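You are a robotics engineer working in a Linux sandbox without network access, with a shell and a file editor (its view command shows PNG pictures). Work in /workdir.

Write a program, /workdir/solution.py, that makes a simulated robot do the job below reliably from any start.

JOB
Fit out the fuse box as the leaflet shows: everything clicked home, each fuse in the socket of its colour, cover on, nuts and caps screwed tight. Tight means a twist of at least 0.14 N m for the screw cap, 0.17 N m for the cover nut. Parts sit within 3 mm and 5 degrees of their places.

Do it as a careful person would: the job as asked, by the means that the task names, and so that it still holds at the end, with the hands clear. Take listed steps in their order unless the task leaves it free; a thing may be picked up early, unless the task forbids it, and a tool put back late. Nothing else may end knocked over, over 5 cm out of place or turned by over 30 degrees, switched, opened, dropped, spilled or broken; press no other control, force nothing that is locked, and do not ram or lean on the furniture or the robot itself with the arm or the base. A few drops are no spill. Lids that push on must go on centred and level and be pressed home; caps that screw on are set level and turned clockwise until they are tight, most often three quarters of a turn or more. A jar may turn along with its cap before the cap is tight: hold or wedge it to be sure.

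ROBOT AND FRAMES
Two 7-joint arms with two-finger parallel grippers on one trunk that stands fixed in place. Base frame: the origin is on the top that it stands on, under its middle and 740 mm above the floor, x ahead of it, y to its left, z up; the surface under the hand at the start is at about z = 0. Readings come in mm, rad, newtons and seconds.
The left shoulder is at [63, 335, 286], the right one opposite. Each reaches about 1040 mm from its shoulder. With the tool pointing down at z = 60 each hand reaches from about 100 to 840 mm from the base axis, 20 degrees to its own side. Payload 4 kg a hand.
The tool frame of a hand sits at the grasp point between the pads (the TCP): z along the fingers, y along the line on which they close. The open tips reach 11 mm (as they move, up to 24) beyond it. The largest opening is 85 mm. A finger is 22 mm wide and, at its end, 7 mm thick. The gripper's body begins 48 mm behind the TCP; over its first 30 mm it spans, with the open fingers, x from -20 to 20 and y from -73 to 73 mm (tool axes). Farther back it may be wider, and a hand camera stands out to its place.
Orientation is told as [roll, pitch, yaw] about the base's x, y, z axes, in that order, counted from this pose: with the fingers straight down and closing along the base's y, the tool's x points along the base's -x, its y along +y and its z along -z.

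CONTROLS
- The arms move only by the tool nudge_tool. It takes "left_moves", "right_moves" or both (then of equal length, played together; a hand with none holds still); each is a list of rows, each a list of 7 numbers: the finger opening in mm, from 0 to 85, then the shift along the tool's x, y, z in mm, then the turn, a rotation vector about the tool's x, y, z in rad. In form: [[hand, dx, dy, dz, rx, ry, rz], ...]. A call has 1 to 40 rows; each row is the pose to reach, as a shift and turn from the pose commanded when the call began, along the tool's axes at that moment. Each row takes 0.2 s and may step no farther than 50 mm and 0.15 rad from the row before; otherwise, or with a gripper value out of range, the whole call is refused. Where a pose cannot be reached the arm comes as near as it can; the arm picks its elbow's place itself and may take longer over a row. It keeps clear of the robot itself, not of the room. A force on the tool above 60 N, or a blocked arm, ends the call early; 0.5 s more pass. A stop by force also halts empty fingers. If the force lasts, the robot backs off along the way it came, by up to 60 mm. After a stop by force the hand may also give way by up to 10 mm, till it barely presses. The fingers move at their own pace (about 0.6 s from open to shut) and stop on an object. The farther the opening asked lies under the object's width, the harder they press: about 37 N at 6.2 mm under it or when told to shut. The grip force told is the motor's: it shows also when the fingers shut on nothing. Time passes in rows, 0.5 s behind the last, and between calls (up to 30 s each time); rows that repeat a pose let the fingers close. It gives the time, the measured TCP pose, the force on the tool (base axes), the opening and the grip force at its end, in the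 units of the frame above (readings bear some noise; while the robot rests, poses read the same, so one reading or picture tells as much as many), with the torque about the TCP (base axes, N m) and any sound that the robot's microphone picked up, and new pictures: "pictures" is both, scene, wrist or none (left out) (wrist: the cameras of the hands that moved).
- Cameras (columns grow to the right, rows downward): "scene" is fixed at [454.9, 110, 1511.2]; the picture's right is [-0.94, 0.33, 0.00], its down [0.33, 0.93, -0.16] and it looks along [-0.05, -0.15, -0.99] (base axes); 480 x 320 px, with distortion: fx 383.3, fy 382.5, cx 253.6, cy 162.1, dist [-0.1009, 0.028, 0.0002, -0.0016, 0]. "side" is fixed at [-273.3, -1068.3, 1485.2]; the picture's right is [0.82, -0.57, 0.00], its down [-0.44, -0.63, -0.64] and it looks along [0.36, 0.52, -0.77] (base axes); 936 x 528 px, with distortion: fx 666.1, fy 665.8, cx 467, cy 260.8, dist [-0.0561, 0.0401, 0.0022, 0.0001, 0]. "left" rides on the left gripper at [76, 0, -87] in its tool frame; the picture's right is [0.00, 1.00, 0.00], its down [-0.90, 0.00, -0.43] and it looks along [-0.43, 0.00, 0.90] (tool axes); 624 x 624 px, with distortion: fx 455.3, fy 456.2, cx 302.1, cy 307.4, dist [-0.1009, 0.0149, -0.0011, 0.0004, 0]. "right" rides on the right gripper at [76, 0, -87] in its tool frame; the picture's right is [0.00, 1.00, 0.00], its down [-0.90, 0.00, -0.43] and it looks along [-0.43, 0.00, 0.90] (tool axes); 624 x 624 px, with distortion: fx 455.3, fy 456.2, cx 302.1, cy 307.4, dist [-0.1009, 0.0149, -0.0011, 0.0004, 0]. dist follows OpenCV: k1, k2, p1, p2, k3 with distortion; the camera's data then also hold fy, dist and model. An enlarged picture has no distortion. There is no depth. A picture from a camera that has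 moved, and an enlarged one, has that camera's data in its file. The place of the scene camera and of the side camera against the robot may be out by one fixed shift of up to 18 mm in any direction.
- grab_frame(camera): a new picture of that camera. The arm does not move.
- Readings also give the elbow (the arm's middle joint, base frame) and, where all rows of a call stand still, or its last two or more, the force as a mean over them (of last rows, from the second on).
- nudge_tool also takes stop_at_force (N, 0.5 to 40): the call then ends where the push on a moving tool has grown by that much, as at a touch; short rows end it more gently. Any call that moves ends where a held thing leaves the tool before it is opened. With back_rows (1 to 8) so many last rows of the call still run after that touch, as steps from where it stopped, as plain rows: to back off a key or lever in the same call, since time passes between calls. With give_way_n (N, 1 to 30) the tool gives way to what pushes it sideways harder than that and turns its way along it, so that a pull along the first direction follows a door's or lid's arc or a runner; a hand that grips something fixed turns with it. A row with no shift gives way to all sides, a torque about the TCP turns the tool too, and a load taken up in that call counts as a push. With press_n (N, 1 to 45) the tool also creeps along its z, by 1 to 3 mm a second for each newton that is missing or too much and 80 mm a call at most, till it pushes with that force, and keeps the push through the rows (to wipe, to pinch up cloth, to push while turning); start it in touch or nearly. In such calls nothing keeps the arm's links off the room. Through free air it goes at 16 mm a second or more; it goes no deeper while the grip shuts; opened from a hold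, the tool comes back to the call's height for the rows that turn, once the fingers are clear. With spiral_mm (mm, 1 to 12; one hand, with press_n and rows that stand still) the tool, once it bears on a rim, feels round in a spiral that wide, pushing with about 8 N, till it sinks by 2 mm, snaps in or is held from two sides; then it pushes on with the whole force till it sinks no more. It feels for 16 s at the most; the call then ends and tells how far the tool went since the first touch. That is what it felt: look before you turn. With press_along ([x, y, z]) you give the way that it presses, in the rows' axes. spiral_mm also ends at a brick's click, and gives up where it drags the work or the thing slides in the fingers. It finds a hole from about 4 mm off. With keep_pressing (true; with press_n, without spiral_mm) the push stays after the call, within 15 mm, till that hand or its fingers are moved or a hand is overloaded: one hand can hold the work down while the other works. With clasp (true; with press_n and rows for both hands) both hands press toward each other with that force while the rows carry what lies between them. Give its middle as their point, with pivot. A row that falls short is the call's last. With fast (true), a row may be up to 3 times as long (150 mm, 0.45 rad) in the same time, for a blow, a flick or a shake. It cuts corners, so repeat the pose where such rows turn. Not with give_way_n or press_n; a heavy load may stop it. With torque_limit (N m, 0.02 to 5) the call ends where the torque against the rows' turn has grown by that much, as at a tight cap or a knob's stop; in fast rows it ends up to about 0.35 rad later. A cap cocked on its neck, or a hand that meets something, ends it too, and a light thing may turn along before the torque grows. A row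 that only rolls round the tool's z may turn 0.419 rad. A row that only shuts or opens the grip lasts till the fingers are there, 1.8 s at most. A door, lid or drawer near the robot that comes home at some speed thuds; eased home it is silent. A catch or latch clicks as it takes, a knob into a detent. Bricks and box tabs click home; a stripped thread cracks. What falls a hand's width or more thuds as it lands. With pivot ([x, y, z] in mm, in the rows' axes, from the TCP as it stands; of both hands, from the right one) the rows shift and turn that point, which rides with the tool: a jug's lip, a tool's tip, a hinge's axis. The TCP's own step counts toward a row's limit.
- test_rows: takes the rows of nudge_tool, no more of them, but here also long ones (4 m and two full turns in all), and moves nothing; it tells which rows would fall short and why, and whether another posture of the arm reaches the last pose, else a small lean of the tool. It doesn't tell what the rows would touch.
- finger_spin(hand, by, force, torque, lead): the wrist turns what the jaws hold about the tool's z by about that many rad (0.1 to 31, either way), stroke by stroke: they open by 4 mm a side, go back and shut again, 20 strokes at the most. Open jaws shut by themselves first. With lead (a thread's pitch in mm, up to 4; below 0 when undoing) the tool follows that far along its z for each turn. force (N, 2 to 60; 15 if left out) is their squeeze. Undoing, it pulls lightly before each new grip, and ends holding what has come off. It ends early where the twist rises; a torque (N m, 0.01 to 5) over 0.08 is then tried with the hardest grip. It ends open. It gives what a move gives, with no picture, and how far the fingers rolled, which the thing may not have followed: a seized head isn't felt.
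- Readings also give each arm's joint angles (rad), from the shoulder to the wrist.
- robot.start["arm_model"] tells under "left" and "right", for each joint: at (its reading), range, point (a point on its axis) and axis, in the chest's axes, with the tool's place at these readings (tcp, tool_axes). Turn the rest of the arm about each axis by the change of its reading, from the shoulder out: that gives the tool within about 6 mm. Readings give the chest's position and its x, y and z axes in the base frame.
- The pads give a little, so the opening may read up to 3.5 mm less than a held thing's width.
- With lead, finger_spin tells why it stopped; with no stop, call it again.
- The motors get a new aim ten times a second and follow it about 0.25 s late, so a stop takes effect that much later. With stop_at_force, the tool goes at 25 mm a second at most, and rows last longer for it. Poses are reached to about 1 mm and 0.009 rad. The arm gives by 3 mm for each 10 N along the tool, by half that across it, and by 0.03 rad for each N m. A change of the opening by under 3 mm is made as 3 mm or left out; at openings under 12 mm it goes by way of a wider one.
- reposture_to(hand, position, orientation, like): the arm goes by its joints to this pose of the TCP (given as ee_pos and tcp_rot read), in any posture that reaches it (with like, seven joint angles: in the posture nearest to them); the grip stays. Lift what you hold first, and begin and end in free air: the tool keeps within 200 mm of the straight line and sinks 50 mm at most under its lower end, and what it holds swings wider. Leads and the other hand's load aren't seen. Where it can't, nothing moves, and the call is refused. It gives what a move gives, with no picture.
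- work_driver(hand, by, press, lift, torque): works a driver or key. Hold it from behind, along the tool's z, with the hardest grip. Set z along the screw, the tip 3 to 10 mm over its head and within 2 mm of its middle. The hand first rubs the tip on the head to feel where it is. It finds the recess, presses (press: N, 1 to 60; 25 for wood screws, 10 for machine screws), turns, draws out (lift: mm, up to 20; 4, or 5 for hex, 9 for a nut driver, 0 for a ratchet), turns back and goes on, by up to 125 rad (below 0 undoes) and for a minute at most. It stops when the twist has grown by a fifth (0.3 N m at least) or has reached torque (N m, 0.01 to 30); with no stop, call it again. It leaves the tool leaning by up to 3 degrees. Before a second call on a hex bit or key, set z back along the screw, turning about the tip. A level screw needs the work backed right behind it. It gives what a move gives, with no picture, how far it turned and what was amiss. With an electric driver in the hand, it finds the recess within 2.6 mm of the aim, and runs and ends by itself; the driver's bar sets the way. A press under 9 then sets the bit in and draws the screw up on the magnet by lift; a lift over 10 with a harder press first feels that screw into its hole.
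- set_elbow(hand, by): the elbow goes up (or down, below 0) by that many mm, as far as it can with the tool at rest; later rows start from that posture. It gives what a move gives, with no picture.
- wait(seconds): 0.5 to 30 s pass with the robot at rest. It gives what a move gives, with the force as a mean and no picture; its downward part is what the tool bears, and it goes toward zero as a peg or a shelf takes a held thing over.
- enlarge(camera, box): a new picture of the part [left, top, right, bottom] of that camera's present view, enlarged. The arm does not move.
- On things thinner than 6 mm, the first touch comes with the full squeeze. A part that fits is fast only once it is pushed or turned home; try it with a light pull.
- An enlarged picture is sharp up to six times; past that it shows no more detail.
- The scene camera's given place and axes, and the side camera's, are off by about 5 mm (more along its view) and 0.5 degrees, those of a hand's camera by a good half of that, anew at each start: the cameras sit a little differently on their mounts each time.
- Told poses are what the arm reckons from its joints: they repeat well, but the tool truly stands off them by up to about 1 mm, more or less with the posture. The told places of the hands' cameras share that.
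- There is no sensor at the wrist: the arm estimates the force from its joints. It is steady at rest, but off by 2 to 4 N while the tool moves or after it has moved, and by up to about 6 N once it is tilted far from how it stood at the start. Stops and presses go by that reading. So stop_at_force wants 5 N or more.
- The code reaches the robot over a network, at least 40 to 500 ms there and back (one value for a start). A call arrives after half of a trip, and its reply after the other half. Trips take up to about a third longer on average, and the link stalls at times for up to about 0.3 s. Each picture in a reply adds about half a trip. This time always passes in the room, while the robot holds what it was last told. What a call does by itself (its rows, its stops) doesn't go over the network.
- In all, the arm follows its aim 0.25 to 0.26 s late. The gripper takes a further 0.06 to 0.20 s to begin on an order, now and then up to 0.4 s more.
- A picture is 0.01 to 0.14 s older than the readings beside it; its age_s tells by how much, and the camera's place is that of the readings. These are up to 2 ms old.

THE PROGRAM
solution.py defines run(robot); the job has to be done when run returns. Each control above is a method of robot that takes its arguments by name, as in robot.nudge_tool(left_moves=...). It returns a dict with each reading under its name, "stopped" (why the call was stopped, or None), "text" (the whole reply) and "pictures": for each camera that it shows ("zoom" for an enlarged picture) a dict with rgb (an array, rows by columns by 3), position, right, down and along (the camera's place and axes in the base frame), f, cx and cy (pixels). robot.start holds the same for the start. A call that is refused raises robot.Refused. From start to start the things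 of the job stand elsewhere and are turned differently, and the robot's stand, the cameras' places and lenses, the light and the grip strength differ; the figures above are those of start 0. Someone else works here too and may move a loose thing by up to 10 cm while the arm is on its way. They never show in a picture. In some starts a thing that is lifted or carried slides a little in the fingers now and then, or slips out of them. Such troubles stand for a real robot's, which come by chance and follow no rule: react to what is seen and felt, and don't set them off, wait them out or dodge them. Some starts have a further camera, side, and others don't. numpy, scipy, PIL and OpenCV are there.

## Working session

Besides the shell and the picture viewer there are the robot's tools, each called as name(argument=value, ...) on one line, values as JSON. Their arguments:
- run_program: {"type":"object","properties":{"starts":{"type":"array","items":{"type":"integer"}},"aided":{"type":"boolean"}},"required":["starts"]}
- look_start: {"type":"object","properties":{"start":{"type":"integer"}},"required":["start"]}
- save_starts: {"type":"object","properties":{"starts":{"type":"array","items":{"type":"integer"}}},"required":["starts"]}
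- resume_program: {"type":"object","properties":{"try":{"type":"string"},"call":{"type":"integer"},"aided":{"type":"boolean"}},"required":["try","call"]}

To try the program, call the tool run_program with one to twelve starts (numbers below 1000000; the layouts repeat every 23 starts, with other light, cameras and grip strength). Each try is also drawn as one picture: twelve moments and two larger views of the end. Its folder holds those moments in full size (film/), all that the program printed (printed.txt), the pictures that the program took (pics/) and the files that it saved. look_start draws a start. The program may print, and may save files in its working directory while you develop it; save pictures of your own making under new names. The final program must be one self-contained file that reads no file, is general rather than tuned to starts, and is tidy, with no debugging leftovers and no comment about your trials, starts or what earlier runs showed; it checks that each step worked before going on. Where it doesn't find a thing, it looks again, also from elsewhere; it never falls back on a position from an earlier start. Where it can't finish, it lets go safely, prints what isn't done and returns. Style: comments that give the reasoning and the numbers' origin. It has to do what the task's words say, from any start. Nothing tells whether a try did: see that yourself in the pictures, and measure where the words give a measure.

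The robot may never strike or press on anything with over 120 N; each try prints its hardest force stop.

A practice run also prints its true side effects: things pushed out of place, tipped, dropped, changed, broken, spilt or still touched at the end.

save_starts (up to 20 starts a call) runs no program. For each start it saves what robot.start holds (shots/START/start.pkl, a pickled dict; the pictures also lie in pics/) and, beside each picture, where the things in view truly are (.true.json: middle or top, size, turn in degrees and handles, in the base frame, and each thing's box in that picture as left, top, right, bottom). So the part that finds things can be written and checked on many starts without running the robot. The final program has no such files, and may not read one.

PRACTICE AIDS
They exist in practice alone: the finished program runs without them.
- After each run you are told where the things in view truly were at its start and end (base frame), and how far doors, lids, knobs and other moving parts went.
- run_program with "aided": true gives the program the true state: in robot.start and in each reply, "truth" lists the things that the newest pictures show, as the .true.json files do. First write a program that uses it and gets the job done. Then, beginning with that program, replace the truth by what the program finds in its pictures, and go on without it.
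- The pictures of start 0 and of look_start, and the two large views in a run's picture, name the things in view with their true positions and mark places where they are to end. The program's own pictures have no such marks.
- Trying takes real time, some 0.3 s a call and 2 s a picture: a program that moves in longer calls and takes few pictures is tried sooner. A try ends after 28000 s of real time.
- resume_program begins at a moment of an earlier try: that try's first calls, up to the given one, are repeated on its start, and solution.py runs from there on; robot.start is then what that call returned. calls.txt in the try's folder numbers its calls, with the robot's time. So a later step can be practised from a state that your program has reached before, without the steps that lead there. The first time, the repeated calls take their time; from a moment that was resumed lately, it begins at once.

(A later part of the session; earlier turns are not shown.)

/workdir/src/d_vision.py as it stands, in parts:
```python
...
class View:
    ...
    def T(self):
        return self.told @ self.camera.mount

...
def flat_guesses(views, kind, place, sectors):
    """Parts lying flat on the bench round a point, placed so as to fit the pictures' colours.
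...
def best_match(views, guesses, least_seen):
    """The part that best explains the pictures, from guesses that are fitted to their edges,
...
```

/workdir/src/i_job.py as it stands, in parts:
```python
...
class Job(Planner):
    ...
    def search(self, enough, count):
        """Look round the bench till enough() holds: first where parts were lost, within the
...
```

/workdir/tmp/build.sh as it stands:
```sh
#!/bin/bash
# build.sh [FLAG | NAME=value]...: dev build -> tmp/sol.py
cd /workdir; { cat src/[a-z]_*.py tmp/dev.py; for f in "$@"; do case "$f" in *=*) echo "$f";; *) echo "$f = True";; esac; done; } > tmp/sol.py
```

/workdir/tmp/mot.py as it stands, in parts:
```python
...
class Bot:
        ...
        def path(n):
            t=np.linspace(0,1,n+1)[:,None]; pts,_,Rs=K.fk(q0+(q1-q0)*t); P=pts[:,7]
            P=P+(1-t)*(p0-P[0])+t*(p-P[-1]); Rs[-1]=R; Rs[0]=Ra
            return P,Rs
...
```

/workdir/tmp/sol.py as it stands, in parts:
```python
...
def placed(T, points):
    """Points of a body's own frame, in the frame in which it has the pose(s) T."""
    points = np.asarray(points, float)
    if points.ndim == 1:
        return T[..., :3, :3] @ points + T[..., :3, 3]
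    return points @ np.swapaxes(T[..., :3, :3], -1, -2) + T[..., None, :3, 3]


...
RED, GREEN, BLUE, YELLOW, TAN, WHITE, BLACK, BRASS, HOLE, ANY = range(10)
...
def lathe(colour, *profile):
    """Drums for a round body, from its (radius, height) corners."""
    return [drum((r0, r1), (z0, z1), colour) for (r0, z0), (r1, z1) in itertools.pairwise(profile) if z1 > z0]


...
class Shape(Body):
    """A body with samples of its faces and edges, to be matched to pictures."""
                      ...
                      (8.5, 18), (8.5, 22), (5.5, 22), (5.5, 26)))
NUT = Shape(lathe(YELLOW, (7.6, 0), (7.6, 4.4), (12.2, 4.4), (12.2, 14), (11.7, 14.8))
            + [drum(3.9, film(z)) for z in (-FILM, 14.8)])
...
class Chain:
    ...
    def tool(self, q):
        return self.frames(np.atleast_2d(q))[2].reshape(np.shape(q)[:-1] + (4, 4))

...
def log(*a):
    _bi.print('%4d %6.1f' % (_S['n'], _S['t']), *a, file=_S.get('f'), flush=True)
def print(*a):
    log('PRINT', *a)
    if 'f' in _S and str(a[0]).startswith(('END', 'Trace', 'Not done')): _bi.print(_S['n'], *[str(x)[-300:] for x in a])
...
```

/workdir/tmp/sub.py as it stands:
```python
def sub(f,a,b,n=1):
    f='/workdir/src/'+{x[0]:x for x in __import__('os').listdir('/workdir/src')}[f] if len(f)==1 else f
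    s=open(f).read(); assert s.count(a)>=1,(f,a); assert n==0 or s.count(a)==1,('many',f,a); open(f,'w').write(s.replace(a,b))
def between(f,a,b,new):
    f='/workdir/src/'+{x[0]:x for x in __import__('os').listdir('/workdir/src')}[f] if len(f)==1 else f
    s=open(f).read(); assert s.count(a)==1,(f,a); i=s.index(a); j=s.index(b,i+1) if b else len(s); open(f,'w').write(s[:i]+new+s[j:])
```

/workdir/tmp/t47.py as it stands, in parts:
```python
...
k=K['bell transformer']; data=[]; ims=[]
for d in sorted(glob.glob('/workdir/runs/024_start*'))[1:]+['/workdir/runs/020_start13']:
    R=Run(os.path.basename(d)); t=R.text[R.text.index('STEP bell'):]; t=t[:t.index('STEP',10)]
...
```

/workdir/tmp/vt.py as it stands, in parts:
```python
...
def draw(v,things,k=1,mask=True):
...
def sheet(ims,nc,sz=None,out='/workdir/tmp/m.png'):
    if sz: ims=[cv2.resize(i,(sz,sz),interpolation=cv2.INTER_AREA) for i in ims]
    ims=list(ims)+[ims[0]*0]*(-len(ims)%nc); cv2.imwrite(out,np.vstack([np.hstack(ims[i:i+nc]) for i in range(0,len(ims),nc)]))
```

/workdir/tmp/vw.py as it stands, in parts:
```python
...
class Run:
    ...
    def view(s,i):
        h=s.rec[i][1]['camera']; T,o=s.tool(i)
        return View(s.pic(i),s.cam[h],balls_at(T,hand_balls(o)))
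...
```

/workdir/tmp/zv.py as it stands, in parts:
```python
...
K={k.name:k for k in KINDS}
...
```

View /workdir/tmp/m.png

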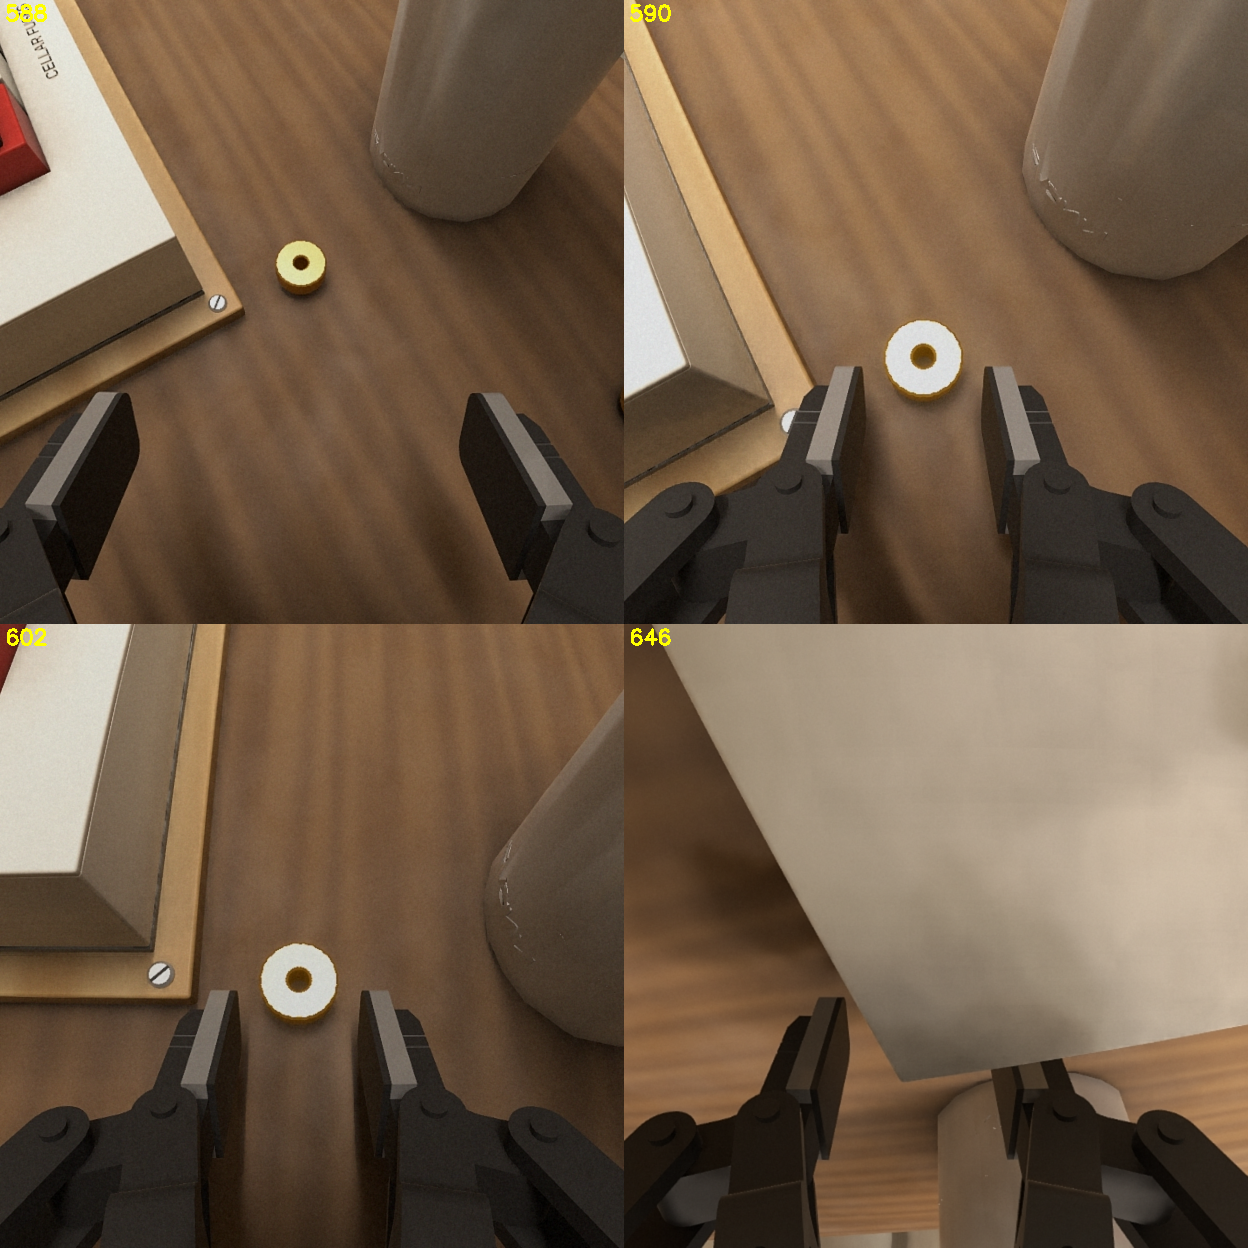

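```bash
cd /workdir/tmp; cat > t49.py <<'E'
from zv import *
ims=[]
for run,calls in (('024_start104',[(532,300,290),(547,300,290),(549,300,350),(555,300,430)]),('024_start102',[(623,300,400),(646,300,400)])):
    R=Run(run)
    for i,x,y in calls:
        h=60 if i<550 else 110 if i<600 else 220
        im=draw(R.view(i),[],1,False)[y-h:y+h,x-h:x+h]; im=cv2.resize(im,(400,400),interpolation=cv2.INTER_CUBIC); cv2.putText(im,str(i),(5,20),0,.6,(0,255,255),2); ims.append(im)
sheet(ims,3)
E
python t49.py; cat > t50.py <<'E'
import re,glob,numpy as np,collections
np.set_printoptions(precision=2,suppress=True,linewidth=170)
B=collections.defaultdict(list);C=collections.defaultdict(list);Tt=collections.defaultdict(list)
import sys
for f in glob.glob('/workdir/runs/%s_start*/log.txt'%(sys.argv[1] if sys.argv[1:] else '024')):
    k=None
    for l in open(f):
        m=re.search(r'STEP (.*?) real',l)
        if m: k=m[1]; k='fuse' if 'fuse' in k else 'bar' if 'bar' in k else k if k in('grommet','cover','nut','cap') else 'module'
        m=re.search(r'   box \[(.*?)\] support (\S+)',l)
        if m and k: B[k].append([*map(float,m[1].split()),float(m[2])])
        m=re.search(r"check \[(.*?)\] (\S+) support (\S+) \['(\S+)', '(\S+)'\]",l)
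        if m: C[k].append([*map(float,m[1].split()),*map(float,m.groups()[1:3]),max(map(float,m.groups()[3:]))])
        m=re.search(r"touch (\S+) ",l)
        if m: Tt[k].append(float(m[1]))
for k,v in B.items(): v=np.array(v); print('box',k,len(v),'sd',v[:,:3].std(0),'max',np.abs(v[:,:3]).max(0),'sup',np.percentile(v[:,3],[0,10,50]))
for k,v in C.items(): v=np.array(v); print('check',k,len(v),'min',v.min(0),'max',v.max(0))
for k,v in Tt.items(): print('touch',k,np.percentile(v,[0,5,25,50,75,95,100]))
E
python t50.py
```

```text
box grommet 30 sd [0.35 0.51 0.3 ] max [1.01 1.75 0.82] sup [0.51 0.53 0.55]
box bar 21 sd [0.57 0.37 0.36] max [1.28 0.8  1.11] sup [0.51 0.54 0.58]
box module 39 sd [0.6  0.86 0.36] max [2.13 3.41 1.15] sup [0.49 0.56 0.6 ]
box fuse 49 sd [0.76 0.6  0.37] max [2.25 1.79 1.17] sup [0.7  0.71 0.74]
box nut 19 sd [0.68 0.95 0.87] max [2.41 2.66 3.8 ] sup [0.47 0.61 0.78]
box cap 40 sd [0.88 0.6  0.37] max [2.33 1.97 1.1 ] sup [0.5  0.65 0.84]
check grommet 30 min [-1.1  -0.6  -1.6   0.    0.55  0.99] max [0.5  1.2  1.6  0.   0.83 1.  ]
check bar 20 min [-0.9  -2.4  -1.8   0.    0.55  0.62] max [1.5  2.   4.3  0.01 0.89 0.8 ]
check module 39 min [-1.5  -1.1  -3.6   0.    0.52  0.84] max [1.6  2.5  1.5  0.01 0.97 1.  ]
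check fuse 40 min [-0.6  -1.6  -1.3   0.    0.68  0.88] max [2.   1.2  0.7  0.   0.87 1.  ]
check cover 10 min [-0.6  -0.5  -0.6   0.    0.81  0.96] max [2.   1.7  0.5  0.   0.88 1.  ]
check nut 17 min [-1.4  -1.5  -0.5   0.    0.69  0.94] max [1.1  0.8  3.7  0.   0.86 0.99]
check cap 40 min [-0.9  -1.   -2.    0.    0.46  0.98] max [2.2  0.8  0.8  0.   0.68 1.  ]
touch grommet [16.2  17.4  17.8  17.95 18.48 20.16 21.8 ]
touch bar [15.9 17.2 18.  19.4 20.  21.6 22. ]
touch module [16.9  17.79 18.9  19.6  20.55 24.96 26.5 ]
touch fuse [35.7  35.89 37.5  38.   38.5  45.86 47.8 ]
touch cover [16.2  16.34 16.5  16.65 17.   17.32 17.5 ]
touch nut [66.3  73.05 74.45 74.9  75.5  75.84 76.2 ]
touch cap [69.9  70.   70.78 71.1  71.4  71.8  72.6 ]
```

View /workdir/tmp/m.png

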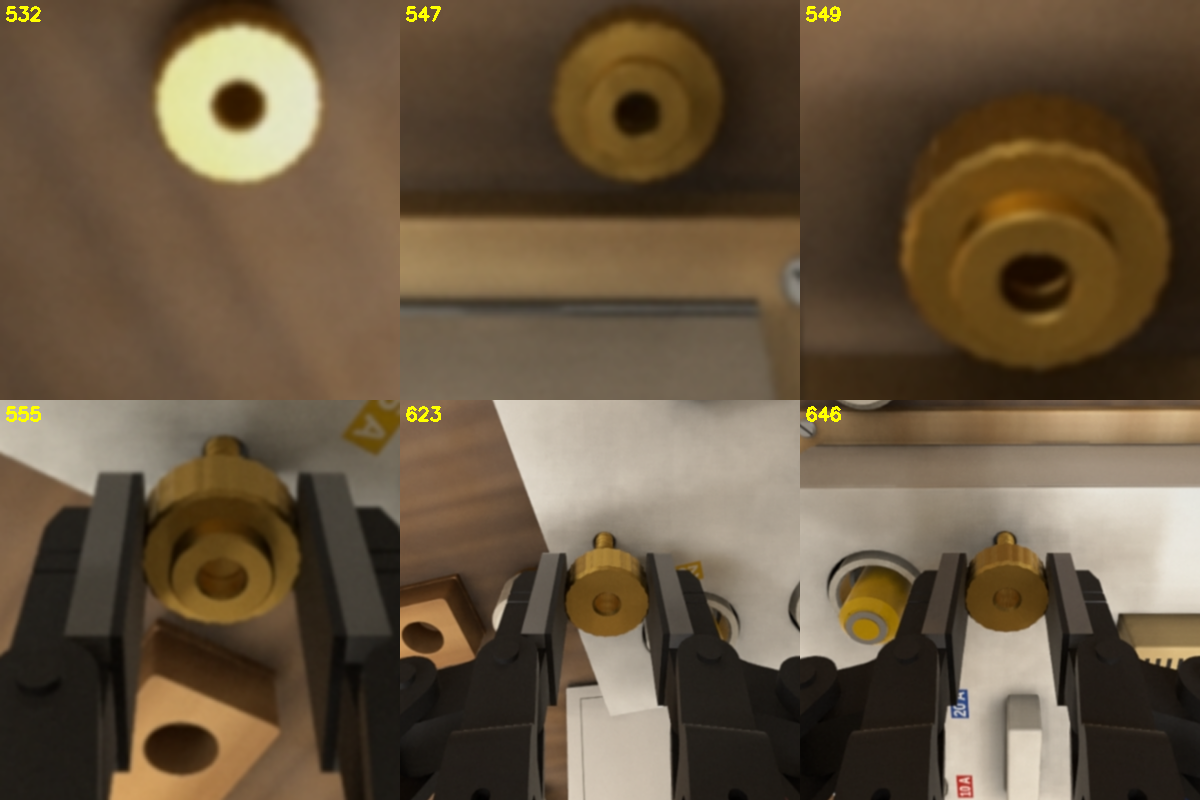

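```bash
cd /workdir/tmp; cat > p6.py <<'E'
from sub import *
sub('b','NUT = Shape(lathe(YELLOW,','NUT = Shape(lathe(TAN,')
E
python p6.py; bash build.sh; cat > t51.py <<'E'
from zv import *
import glob, os
k=K['nut']; data=[]
for d in sorted(glob.glob('/workdir/runs/024_start*'))+['/workdir/runs/020_start13']:
    R=Run(os.path.basename(d)); t=R.text[R.text.index('STEP nut'):]; t=t[:t.index('STEP cap')]
    for m in list(re.finditer(r'(\d+) +[\d.]+ +(close|last) look',t))[:12]:
        i=int(m[1]); v=R.view(i); T=R.tool(i)[0]; c=placed(T,[0,0,0.]); c=c+T[:3,2]*(9-c[2])/T[2,2]
        if m[2]=='close': c=placed(T,[0,0,122.]); c[2]=7
        else: c=placed(T,[0,0,41.]); c[2]=7
        g=list(flat_guesses([v],k,c,24)); g=[p for p in g if abs(p.T[2,2])>.9]
        r=[best_match([v],[p],.3) for p in g]
        if not all(x[0] for x in r) or max(x[0].quality for x in r)<.4: continue
        data.append((os.path.basename(d),i,m[2],v.smooth.shape,[x[0].T for x in r]))
        print(d[-3:],i,m[2][0],'%.2f %.2f'%tuple(x[0].quality for x in r),end=' | ')
    print()
pickle.dump(data,open('nuts.pkl','wb'))
E
python t51.py
```

```text
101 998 c 0.85 0.51 | 101 1000 l 0.85 0.33 | 101 1022 c 0.84 0.48 | 101 1024 l 0.89 0.39 | 
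102 560 c 0.70 0.50 | 102 562 l 0.84 0.36 | 102 587 c 0.82 0.44 | 102 589 l 0.67 0.43 | 102 601 c 0.81 0.43 | 102 615 c 0.74 0.52 | 102 617 l 0.86 0.37 | 
103 536 c 0.72 0.50 | 103 538 l 0.76 0.33 | 103 560 c 0.72 0.50 | 103 562 l 0.71 0.30 | 
104 495 c 0.78 0.53 | 104 497 l 0.71 0.35 | 104 519 c 0.71 0.51 | 104 521 l 0.42 0.32 | 104 532 c 0.78 0.48 | 104 534 l 0.88 0.39 | 104 547 c 0.76 0.79 | 104 549 l 0.67 0.65 | 
105 540 c 0.70 0.51 | 105 542 l 0.69 0.36 | 105 564 c 0.76 0.45 | 105 566 l 0.79 0.38 | 
106 583 c 0.82 0.53 | 106 585 l 0.76 0.31 | 106 607 c 0.74 0.51 | 106 609 l 0.79 0.38 | 
107 674 c 0.78 0.57 | 107 676 l 0.82 0.35 | 107 698 c 0.75 0.51 | 107 700 l 0.85 0.41 | 
108 588 c 0.79 0.42 | 108 590 l 0.65 0.39 | 108 600 c 0.77 0.38 | 108 602 l 0.65 0.39 | 108 614 c 0.79 0.41 | 108 616 l 0.63 0.32 | 108 629 c 0.76 0.41 | 108 631 l 0.73 0.34 | 108 644 c 0.72 0.41 | 108 660 c 0.72 0.40 | 
109 542 c 0.78 0.46 | 109 544 l 0.83 0.41 | 109 569 c 0.76 0.45 | 109 571 l 0.77 0.38 | 
112 611 c 0.84 0.45 | 112 613 l 0.80 0.41 | 112 635 c 0.77 0.43 | 112 637 l 0.92 0.38 | 
t13 540 c 0.72 0.44 | t13 542 l 0.82 0.38 | t13 561 c 0.75 0.42 | t13 563 l 0.81 0.39 | 
```

```bash
cd /workdir/tmp; grep -B3 -A4 "box \[.*3.41" ../runs/024*/log.txt | cut -c17-150; grep -B4 "fell short" ../runs/024*/log.txt | cut -c17-150 | head -44; python rec.py 024_start107 420 424 | cut -c1-260
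```

```text
t106/log.txt- 302  799.7    close look (array([-0. , -3.7, -0.1]), 'up 1.0 quality 0.76', 1, '')
t106/log.txt- 304  802.7    last look [-0.   0.2 -0.2] 0.000 support 0.67 colour 0.99
t106/log.txt- 311  817.2    held [-1.07  1.12  7.6 ] [ 0. -0.  0.] support 0.75
t106/log.txt: 311  817.2    box [-0.13  3.41  0.72] support 0.57
t106/log.txt- 315  824.8    touch 20.1 [0.1 0.1] grip 44.9
t106/log.txt- 316  826.5    pressed 15.6 [-1.  -0.8] [-7.4 -4.1 25.3] {'snap', 'None'}
t106/log.txt- 323  837.8    check [ 0.2  2.5 -3.6] 0.007 support 0.76 ['0.95', '0.98']
t106/log.txt- 323  837.8 STEP earth-leakage breaker real 2218 cpu 237 MB 348
t101/log.txt- 815 1789.1    last look [ 0.5  0.  -0.1] 0.000 support 0.68 colour 0.86
t101/log.txt- 821 1796.9    held [-0.2   0.2   0.27] [-0.  0.  0.] support 0.73
t101/log.txt- 821 1796.9    tight [-0.02  0.18  0.  ] support 0.76
t101/log.txt- 821 1796.9    box [0.31 0.06 0.45] support 0.71
t101/log.txt: 825 1802.6 PRINT green fuse: the left hand fell short of its aim (None)

t101/log.txt- 836 1819.2    last look [ 0.3 -0.3 -0.1] 0.000 support 0.75 colour 0.86
t101/log.txt- 842 1827.9    held [ 0.07 -0.    0.14] [-0.  0.  0.] support 0.73
t101/log.txt- 842 1827.9    tight [ 0.16 -0.    0.  ] support 0.73
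t101/log.txt- 842 1827.9    box [0.04 0.46 0.26] support 0.77
t101/log.txt: 846 1833.6 PRINT green fuse: the left hand fell short of its aim (None)

t103/log.txt- 151  387.4    box [0.48 0.03 0.96] support 0.53
t103/log.txt- 155  393.1    touch 17.8 [-1.5  0.9] grip 13.9
t103/log.txt- 156  395.0    pressed 17.8 [-1.3  0.2] [-7.9 13.9 32. ] {'None'}
t103/log.txt- 157  396.8    pressed 11.9 [-0.3 -0.1] [-8.9 18.6 41.5] {'None'}
t103/log.txt: 159  399.4 PRINT earth bar: the left hand fell short of its aim (None)

t107/log.txt- 181  435.5 STEP neutral bar real 1180 cpu 79 MB 287
t107/log.txt- 181  435.5   plan left [640. 600.   0.] lean 60 30 opening 80.0 cost 18.6 29.8
t107/log.txt- 187  463.8    close look (array([ 0.1, -0.2, -0.1]), 'up -0.0 quality 0.88', 4, '')
t107/log.txt- 189  467.8    last look [ 0.3 -0.7 -0.1] 0.002 support 0.61 colour 0.95
t107/log.txt: 195  483.0 PRINT neutral bar: the left hand fell short of its aim (None)

t107/log.txt- 413 1003.3    last look [ 0.4 -0.  -0.1] 0.000 support 0.85 colour 0.78
t107/log.txt- 419 1015.4    held [-0.25  0.22  0.64] [-0.  0. -0.] support 0.79
t107/log.txt- 419 1015.4    tight [0.16 0.21 0.  ] support 0.77
t107/log.txt- 419 1015.4    box [-0.16  0.21  1.17] support 0.76
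t107/log.txt: 423 1022.0 PRINT green fuse: the right hand fell short of its aim (None)

t107/log.txt- 434 1042.4    last look [-0.4  0.1 -0.1] 0.000 support 0.79 colour 0.85
t107/log.txt- 440 1053.8    held [0.09 0.32 0.25] [ 0.  0. -0.] support 0.67
t107/log.txt- 440 1053.8    tight [0.27 0.32 0.  ] support 0.67
t107/log.txt- 440 1053.8    box [-0.23 -0.78  0.9 ] support 0.73
t107/log.txt: 444 1060.3 PRINT green fuse: the right hand fell short of its aim (None)

t107/log.txt- 477 1121.0    last look [-0.2  0.9 -0.1] 0.000 support 0.92 colour 0.88
t107/log.txt- 483 1130.3    held [-0.12  0.46 -0.07] [ 0. -0.  0.] support 0.64
t107/log.txt- 483 1130.3    tight [-0.17  0.46 -0.  ] support 0.63
t107/log.txt- 483 1130.3    box [-0.24 -0.54  0.68] support 0.72
t107/log.txt: 487 1136.8 PRINT red fuse: the right hand fell short of its aim (None)

t107/log.txt- 498 1154.6    last look [ 0.   0.6 -0.1] 0.000 support 0.80 colour 0.89
t107/log.txt- 504 1164.6    held [-0.06  0.43  0.04] [ 0. -0. -0.] support 0.76
420 nudge right {'right_moves': '1 rows last [0.0, -0.7, -0.15, -0.0, -0.0, -0.0, 0.0]'} 
      t 1017.2 pos [441.5, 250.3, 141.6] rot [-0.002, 0.002, -1.583] F [0.3, -1.2, 0.3] open 20.8 34.7 | None None
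421 nudge right {'right_moves': '6 rows last [0.0, 0.1, -0.0, 33.43, 0.0, 0.0, 0.0]', 'stop_at_force': 6} 
      t 1019.3 pos [441.5, 250.8, 108.0] rot [-0.002, 0.002, -1.583] F [-0.2, -0.6, 1.0] open 20.8 34.8 | None None
422 nudge right {'right_moves': '1 rows last [0.0, 0.81, 0.14, -0.0, -0.0, -0.0, -0.01]'} 
      t 1020.2 pos [440.7, 251.5, 108.0] rot [0.003, -0.005, -1.575] F [-0.1, -1.1, 0.5] open 20.8 34.9 | None None
423 nudge right {'right_moves': '5 rows last [0.0, 0.07, -0.03, 13.33, 0.0, 0.0, -0.0]', 'stop_at_force': 6} 
      t 1022.0 pos [441.7, 251.9, 97.9] rot [0.003, -0.004, -1.575] F [-0.4, -1.8, 5.1] open 20.8 35.1 | None None
424 nudge right {'right_moves': '4 rows last [0.0, -0.36, 0.27, -90.0, 0.0, 0.0, -0.0]'} 
      t 1023.7 pos [441.8, 251.9, 184.1] rot [0.003, -0.005, -1.575] F [0.8, -0.4, 0.3] open 20.8 34.9 | None None
```

```bash
cd /workdir/tmp; awk '$1>=145 && $1<=190' ../runs/024_start103/log.txt | cut -c1-150; python rec.py 024_start103 154 162 | cut -c1-200; python rec.py 024_start107 193 196 | cut -c1-220; grep -h "pressed\|spiral" ../runs/024*/log.txt | grep -v "'snap'\| [36-7][0-9]\.[0-9] \[" | cut -c1-100 | head -40
```

```text
 151  387.4    held [0.98 0.02 1.54] [-0.  0. -0.] support 0.67
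 151  387.4    box [0.48 0.03 0.96] support 0.53
 155  393.1    touch 17.8 [-1.5  0.9] grip 13.9
 156  395.0    pressed 17.8 [-1.3  0.2] [-7.9 13.9 32. ] {'None'}
 157  396.8    pressed 11.9 [-0.3 -0.1] [-8.9 18.6 41.5] {'None'}
 159  399.4 PRINT earth bar: the left hand fell short of its aim (None)
 166  412.9   plan left final lean 0 0 opening 30.0 cost 5.1 11.2
 169  417.6    close look (array([ 0.7,  0.2, -0. ]), 'up 1.0 quality 0.78', 1, '')
 171  419.9    last look [-0.3 -0.8  0. ] 0.003 support 0.75 colour 0.93
 178  433.1    held [-1.64  0.34  1.5 ] [ 0.  0. -0.] support 0.67
 178  433.1    tight [-0.5   0.25 -0.  ] support 0.58
 178  433.1    box [ 0.08 -0.11  1.11] support 0.54
 182  439.0    touch 17.8 [-1.  -0.2] grip 13.9
 183  440.8    pressed 14.8 [-1.2 -0.1] [-6.2 12.8 29.9] {'snap', 'None'}
 190  452.8    check [ 0.4  0.3 -1.1] 0.001 support 0.55 ['0.36', '0.76']
 190  452.8 STEP neutral bar real 1217 cpu 85 MB 287
 190  452.8   plan right [ 193. -780.    7.] lean 15 15 opening 80.0 cost 8.5 30.8
154 nudge left {'left_moves': '1 rows last [0.0, 0.07, -0.14, 0.0, 0.0, -0.0, -0.0]'} 
      t 391.2 pos [273.3, -289.1, 60.8] rot [0.0, 0.002, -3.133] F [-1.0, -0.4, -0.2] open 13.9 26.8 | None None
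155 nudge left {'left_moves': '5 rows last [0.0, 0.06, 0.03, 13.55, 0.0, 0.0, 0.0]', 'stop_at_force': 6} 
      t 393.1 pos [272.0, -288.2, 52.5] rot [-0.002, 0.0, -3.133] F [-2.9, -0.2, 1.7] open 13.9 26.6 | stopped in row 5 (left hand): the force on the tool changed by as much as was asked; the commande
156 nudge left {'left_moves': '5 rows last [0.0, 0.0, 0.0, 0.0, 0.0, 0.0, 0.0]', 'press_n': 32} 
      t 395.0 pos [272.2, -288.9, 52.5] rot [0.002, 0.001, -3.136] F [-7.9, 13.9, 32.0] open 13.9 27.0 | None None
157 nudge left {'left_moves': '5 rows last [0.0, 0.0, 0.0, 0.0, 0.0, 0.0, 0.0]', 'press_n': 42} 
      t 396.8 pos [273.2, -289.2, 46.6] rot [0.0, -0.002, -3.138] F [-8.9, 18.6, 41.5] open 13.9 26.8 | None None
158 nudge left {'left_moves': '1 rows last [0.0, -0.0, 0.0, -21.24, 0.0, -0.0, -0.0]'} 
      t 397.8 pos [273.3, -289.1, 46.6] rot [-0.002, -0.005, -3.138] F [-3.8, 3.7, 10.3] open 13.9 26.4 | None None
159 nudge left {'left_moves': '4 rows last [0.0, -0.06, -0.02, -12.0, -0.0, 0.0, 0.0]', 'stop_at_force': 10} 
      t 399.4 pos [273.4, -288.9, 52.8] rot [0.0, -0.007, -3.133] F [0.6, -0.1, -1.2] open 13.9 26.2 | None None
160 nudge left {'left_moves': '4 rows last [0.0, -0.63, 0.0, -90.0, 0.0, 0.0, 0.0]'} 
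      t 401.0 pos [273.1, -288.8, 142.6] rot [-0.002, -0.009, -3.133] F [0.3, -0.5, -1.8] open 13.9 26.2 | None None
161 repos left {'position': [165.37, -159.45, 174.65], 'orientation': [-0.37, -0.17, -2.6]} 
      t 403.6 pos [165.6, -159.4, 174.8] rot [-0.368, -0.167, -2.599] F [0.0, 1.0, -0.7] open 13.9 27.1 | None None
162 repos left {'position': [19.14, -140.47, 143.7], 'orientation': [-0.0, -0.0, -2.62]} 
      t 406.5 pos [19.1, -140.4, 143.7] rot [0.0, 0.002, -2.616] F [0.2, 0.0, 0.1] open 13.9 26.6 | None None
193 repos left {'position': [502.8, 425.96, 269.12], 'orientation': [0.51, -0.37, 0.51]} 
      t 478.8 pos [503.1, 426.1, 268.9] rot [0.508, -0.377, 0.506] F [1.4, 0.1, 1.3] open 64.0 35.0 | None None
194 repos left {'position': [633.51, 588.76, 132.51], 'orientation': [-0.0, -0.52, 1.05]} 
      t 481.4 pos [633.6, 589.1, 132.1] rot [0.002, -0.524, 1.044] F [1.1, 1.4, 0.8] open 64.0 35.2 | None None
195 nudge left {'left_moves': '4 rows last [0.0, 51.0, -0.0, 88.33, -0.0, 0.0, 0.0]'} 
      t 483.0 pos [633.8, 588.2, 34.1] rot [0.015, -0.524, 1.037] F [1.0, 0.9, 8.1] open 64.0 34.9 | None None
196 nudge left {'left_moves': '3 rows last [0.0, -45.03, 1.17, -77.92, -0.0, 0.0, 0.0]'} 
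      t 484.4 pos [632.3, 589.6, 121.0] rot [0.004, -0.524, 1.043] F [1.2, 1.1, 0.6] open 64.0 34.9 | None None
 188  457.8    spiral 16.3 [-1.2  0.5]  it sank and bears again, or is held fro
 989 2058.5    pressed 16.3 [-0.2 -0. ] [-5.1 -3.4 11.8] {'None'}
 158  345.4    spiral 17.7 [0.3 0.3]  it sank and bears again, or is held fro
 551 1175.8    pressed 16.1 [ 0.6 -0.3] [-1.1  2.1 10.5] {'None'}
 156  395.0    pressed 17.8 [-1.3  0.2] [-7.9 13.9 32. ] {'None'}
 157  396.8    pressed 11.9 [-0.3 -0.1] [-8.9 18.6 41.5] {'None'}
 524 1210.5    pressed 17.4 [0.5 0.3] [-0.7 -1.8 11.3] {'None'}
 233  592.5    spiral 19.0 [-0.6  0.2] 
 365  962.8    spiral 18.3 [-0.1 -2. ] 
 483 1166.9    pressed 16.4 [ 0.9 -0.1] [-2.8  3.3 12.2] {'None'}
 179  407.6    spiral 14.1 [-2.2  0. ]  it sank and bears again, or is held fro
 230  516.0    spiral 18.0 [ 0.1 -0.3]  it sank and bears again, or is held fro
 531 1132.7    pressed 16.7 [ 0.6 -0.6] [-0.5  2.3 11.9] {'None'}
  92  283.5    spiral 15.9 [-0.4  0.4] it sank and bears again, or is held from
 260  669.1    spiral 16.1 [-1.4  0.1] it sank and bears again, or is held from
 574 1385.5    pressed 16.5 [ 0.1 -0.5] [-4.4  6.6 13.1] {'None'}
 174  422.0    spiral 16.5 [2.2 0.2]  it sank and bears again, or is held fro
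 402  985.2    spiral 16.9 [-0.8 -1.8]  it sank and bears again, or is held fro
 665 1443.7    pressed 16.5 [ 0.5 -0.9] [-2.3  0.8 11.4] {'None'}
 234  535.1    spiral 13.9 [-2.1  0. ] it sank and bears again, or is held from
 297  701.5    spiral 18.0 [ 0.2 -0.2]  it sank and bears again, or is held fro
 423  994.9    spiral 17.2 [-0.2 -1.9]  it sank and bears again, or is held fro
 463 1087.6    spiral 18.6 [ 0.2 -1.2]  it sank and bears again, or is held fro
 578 1270.4    pressed 17.0 [ 0.5 -0.4] [-2.2 -0.6 11.3] {'None'}
 130  346.4    spiral 18.7 [-1.2 -1.1]  it sank and bears again, or is held fro
 168  424.3    spiral 14.9 [-1.8 -0. ]  it sank and bears again, or is held fro
 210  522.1    spiral 17.2 [-1.1 -0.2]  it sank and bears again, or is held fro
 260  660.3    spiral 16.4 [-0.2 -0.7]  it sank and bears again, or is held fro
 351  910.7    spiral 16.1 [ 0.1 -1.7]  it sank and bears again, or is held fro
 413 1165.4    spiral 18.2 [ 0.4 -1.4]  it sank and bears again, or is held fro
 530 1394.3    pressed 16.4 [ 0.8 -0.1] [-4.2  0.2 12.1] {'None'}
  59  196.9    spiral 17.3 [-0.8  0.6] it sank and bears again, or is held from
  98  263.6    spiral 18.0 [-0.4  0.2] it sank and bears again, or is held from
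 182  489.3    spiral 17.9 [0.2 1. ] it sank and bears again, or is held from
 379 1009.1    spiral 18.0 [-0.   0.8] it sank and bears again, or is held from
 598 1489.8    pressed 17.0 [ 0.5 -0.7] [-1.9  3.7 13.5] {'None'}
```

```bash
cd /workdir/tmp; grep -B3 -A3 "isn't where\|no clear way" ../runs/024_start1{06,09,12}/log.txt | cut -c20-150 | grep -v "^$" | head -70; grep -c refused ../runs/024*/log.txt | cut -c18- | tr '\n' ' '; grep -h refused ../runs/024*/log.txt | cut -c13-150 | sort | uniq -c
```

```text
6/log.txt- 105  310.2    close look (array([-0.5,  3.1,  0. ]), 'up 1.0 quality 0.74', 2, '')
6/log.txt- 105  310.2   plan right [120. 120.   0.] lean 30 30 opening 41.0 cost 10.2 20.6
6/log.txt- 109  320.6    close look None
6/log.txt: 110  320.6 PRINT grommet: the grommet isn't where it was
6/log.txt- 118  354.4    fallen grommet None
6/log.txt- 120  362.0    found grommet [ 38. 246.  13.] up 1.0 quality 0.71 ['grommet']
6/log.txt- 120  362.0   plan right [120. 120.   0.] lean 15 15 opening 41.0 cost 12.5 17.8
6/log.txt- 194  519.1   plan right [120. 120.   0.] lean 30 60 opening 30.0 cost 14.9 33.2
6/log.txt- 196  528.1    close look (array([-0.3,  4.4,  0. ]), 'up 0.0 quality 0.28', 4, '')
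6/log.txt- 197  528.1    found green fuse [ 228. -386.   25.] up 1.0 quality 0.74 ['earth bar']
6/log.txt: 197  528.1 PRINT earth bar: the earth bar isn't where it was
6/log.txt- 205  559.7    found earth bar [ 232. -718.   13.] up 1.0 quality 0.66 []
6/log.txt- 205  559.7   plan right final lean 0 0 opening 30.0 cost 8.1 13.0
6/log.txt- 207  566.0    close look (array([-1.7,  1.9,  0. ]), 'up 1.0 quality 0.74', 2, '')
6/log.txt- 444 1158.6   plan right [380. 120.   0.] lean 30 30 opening 37.0 cost 8.9 12.6
6/log.txt- 446 1163.8    close look (array([-0.1, -0. , -0.1]), 'up 1.0 quality 0.09', 4, '')
6/log.txt- 447 1163.8    found green fuse [ 228. -383.   25.] up 1.0 quality 0.72 ['green fuse']
6/log.txt: 447 1163.8 PRINT green fuse: the green fuse isn't where it was
6/log.txt- 447 1163.8   plan right [380. 120.   0.] lean 30 30 opening 37.0 cost 10.6 13.5
6/log.txt- 449 1171.2    close look (array([ 0.2, -0.7,  0. ]), 'up 1.0 quality 0.74', 2, '')
6/log.txt- 451 1173.1    last look [-0.2 -0.1 -0.1] 0.000 support 0.94 colour 1.00
6/log.txt- 629 1838.5   plan right final lean 0 0 opening 50.0 cost 15.0 6.2
6/log.txt- 634 1851.4    close look (array([0. , 0.1, 0. ]), 'up 1.0 quality 0.24', 4, '')
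6/log.txt- 635 1851.4    found cap [ 284. -464.   17.] up 1.0 quality 0.82 ['cap']
6/log.txt: 635 1851.4 PRINT cap: the cap isn't where it was
6/log.txt- 635 1851.4   plan right final lean 0 0 opening 50.0 cost 11.0 6.2
6/log.txt- 637 1860.7    close look (array([-0.1, -0.1, -0. ]), 'up 1.0 quality 0.86', 2, '')
6/log.txt- 639 1863.3    last look [-0.3  0.4 -0.1] 0.000 support 0.76 colour 0.82
9/log.txt- 358  922.4   plan right [111.  57.  18.] lean 15 15 opening 61.0 cost 9.1 29.6
9/log.txt- 360  947.4    close look (array([-0.3, -0.2,  0. ]), 'up -0.0 quality 0.33', 3, '')
9/log.txt- 361  947.4    found bell transformer [137. -21.  18.] up -0.0 quality 0.51 ['bell transformer']
9/log.txt: 361  947.4 PRINT bell transformer: the bell transformer isn't where it was
9/log.txt- 361  947.4   plan right [ 71. 137.  18.] lean 0 0 opening 61.0 cost 12.1 27.2
9/log.txt- 363  994.0    close look (array([ 0.6,  0.4, -0. ]), 'up -0.0 quality 0.68', 2, '')
9/log.txt- 363  994.0   plan right [ 71. 137.  18.] lean 0 0 opening 61.0 cost 10.4 28.3
9/log.txt- 442 1226.6   plan right final lean 0 0 opening 37.0 cost 2.6 2.6
9/log.txt- 444 1230.7    close look (array([ 0.1, -0. , -0. ]), 'up 1.0 quality 0.21', 4, '')
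9/log.txt- 445 1230.7    found red fuse [523.  29.  25.] up 1.0 quality 0.78 ['red fuse']
9/log.txt: 445 1230.7 PRINT red fuse: the red fuse isn't where it was
9/log.txt- 445 1230.7   plan right final lean 0 0 opening 37.0 cost 2.3 2.6
9/log.txt- 447 1239.4    close look (array([-0.2, -0. , -0.1]), 'up 1.0 quality 0.87', 2, '')
9/log.txt- 449 1241.7    last look [ 0.2  0.1 -0. ] 0.000 support 0.78 colour 0.89
2/log.txt- 132  323.8    check [ 0.2 -0.1  0.8] 0.000 support 0.66 ['0.99', '1.00']
2/log.txt- 132  323.8 STEP earth bar real 922 cpu 80 MB 287
2/log.txt- 132  323.8   plan right [520. 320.   0.] lean 60 30 opening 80.0 cost 28.1 49.5
2/log.txt: 134  359.3 PRINT earth bar: the right arm finds no clear way
2/log.txt- 134  359.3   plan right [-100. -140.    0.] lean 60 30 opening 80.0 cost 28.2 48.3
2/log.txt: 134  359.3 PRINT earth bar: the right arm finds no clear way
2/log.txt- 134  359.3   plan left [507. 252.   7.] lean 15 15 opening 80.0 cost 7.5 50.4
2/log.txt- 138  396.4    close look (array([ 0.7, -0.2,  0.1]), 'up -0.0 quality 0.78', 4, '')
2/log.txt- 140  400.8    last look [ 1.3 -1.  -0.2] 0.005 support 0.78 colour 0.91
2/log.txt- 386 1020.4 STEP bell transformer real 2560 cpu 337 MB 300
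2/log.txt- 386 1020.4   plan right [500. 260.   0.] lean 30 60 opening 61.0 cost 13.0 41.1
2/log.txt- 392 1038.7    close look (array([ 9.1, -3.6, 15.8]), 'up -0.1 quality 0.12', 2, 'FREE')
2/log.txt: 393 1038.7 PRINT bell transformer: the bell transformer isn't where it was
2/log.txt- 401 1066.9    fallen bell transformer None
2/log.txt- 406 1083.7    found bell transformer [ 399. -678.   18.] up 0.0 quality 0.81 ['bell transformer']
2/log.txt- 406 1083.7   plan right [500. 260.   0.] lean 30 60 opening 61.0 cost 13.5 45.6
2/log.txt- 516 1336.2    check [ 1.4 -1.4 -1.1] 0.000 support 0.83 ['0.96', '0.89']
2/log.txt- 516 1336.2 STEP blue fuse real 3024 cpu 397 MB 300
2/log.txt- 516 1336.2   plan left [500. 200.   0.] lean 15 15 opening 37.0 cost 14.9 14.5
2/log.txt: 518 1346.1 PRINT blue fuse: the left arm finds no clear way
2/log.txt- 518 1346.1   plan left [500. 200.   0.] lean 30 30 opening 37.0 cost 17.9 15.4
2/log.txt: 518 1346.1 PRINT blue fuse: the left arm finds no clear way
2/log.txt- 518 1346.1   plan right [  20. -720.    0.] lean 45 45 opening 37.0 cost 15.1 22.9
2/log.txt- 523 1362.9    close look (array([-1. , -2.6, -0. ]), 'up 1.0 quality 0.67', 2, '')
2/log.txt- 525 1365.6    last look [ 0.5  0.2 -0.1] 0.000 support 0.69 colour 0.78
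101/log.txt:0 102/log.txt:4 103/log.txt:0 104/log.txt:6 105/log.txt:4 106/log.txt:0 107/log.txt:4 108/log.txt:2 109/log.txt:0 112/log.txt:0      20    refused: it found no way there; nothing moved
```

```bash
cd /workdir; ls src tmp | head -120; wc -l src/*.py; ps aux | grep -v grep | grep -E "mem|python" | head
```

```text
src:
a_head.py
b_shapes.py
c_hand.py
d_vision.py
e_chain.py
f_room.py
g_arm.py
h_plan.py
i_job.py

tmp:
a.txt
b.txt
base.py
bells.pkl
bench1.pkl
bench1.py
bench2.pkl
boxpar.pkl
boxpar2.pkl
build.sh
col.py
cols.pkl
cr.py
dev.py
dimfit.py
e1.py
e2.py
e3.py
e4.py
e5.py
exp.py
fake.py
g.py
gbox.py
gbox2.py
gbox3.py
geo.py
k0.py
keys.py
kin.py
m.png
m1.png
m2.png
m20.png
m3.png
mem.txt
mont.py
mot.py
nuts.pkl
ortho.py
ov.py
ov2.py
p1.py
p2.py
p3.py
p4.py
p5.py
p6.py
pl.sh
rec.py
replay.py
repost.pkl
rv.py
scenes0.png
scenes1.png
show.py
sol.py
solution_018.py
src_020
src_023
st6.pkl
states.pkl
sub.py
t1.py
t10.py
t11.py
t12.py
t13.py
t14.py
t15.py
t16.py
t17.py
t18.py
t19.py
t2.py
t20.py
t21.py
t22.py
t23.py
t24.py
t25.py
t26.py
t27.py
t28.py
t29.py
t3.py
t30.py
t31.py
t32.py
t33.py
t34.py
t35.py
t36.py
t37.py
t38.py
t4.py
t40.py
t41.py
t42.py
t43.py
t44.py
t45.py
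t46.py
t47.py
t48.py
t49.py
t5.py
t50.py
    91 src/a_head.py
   231 src/b_shapes.py
   173 src/c_hand.py
   454 src/d_vision.py
   106 src/e_chain.py
    64 src/f_room.py
   153 src/g_arm.py
   288 src/h_plan.py
   493 src/i_job.py
  2053 total
```

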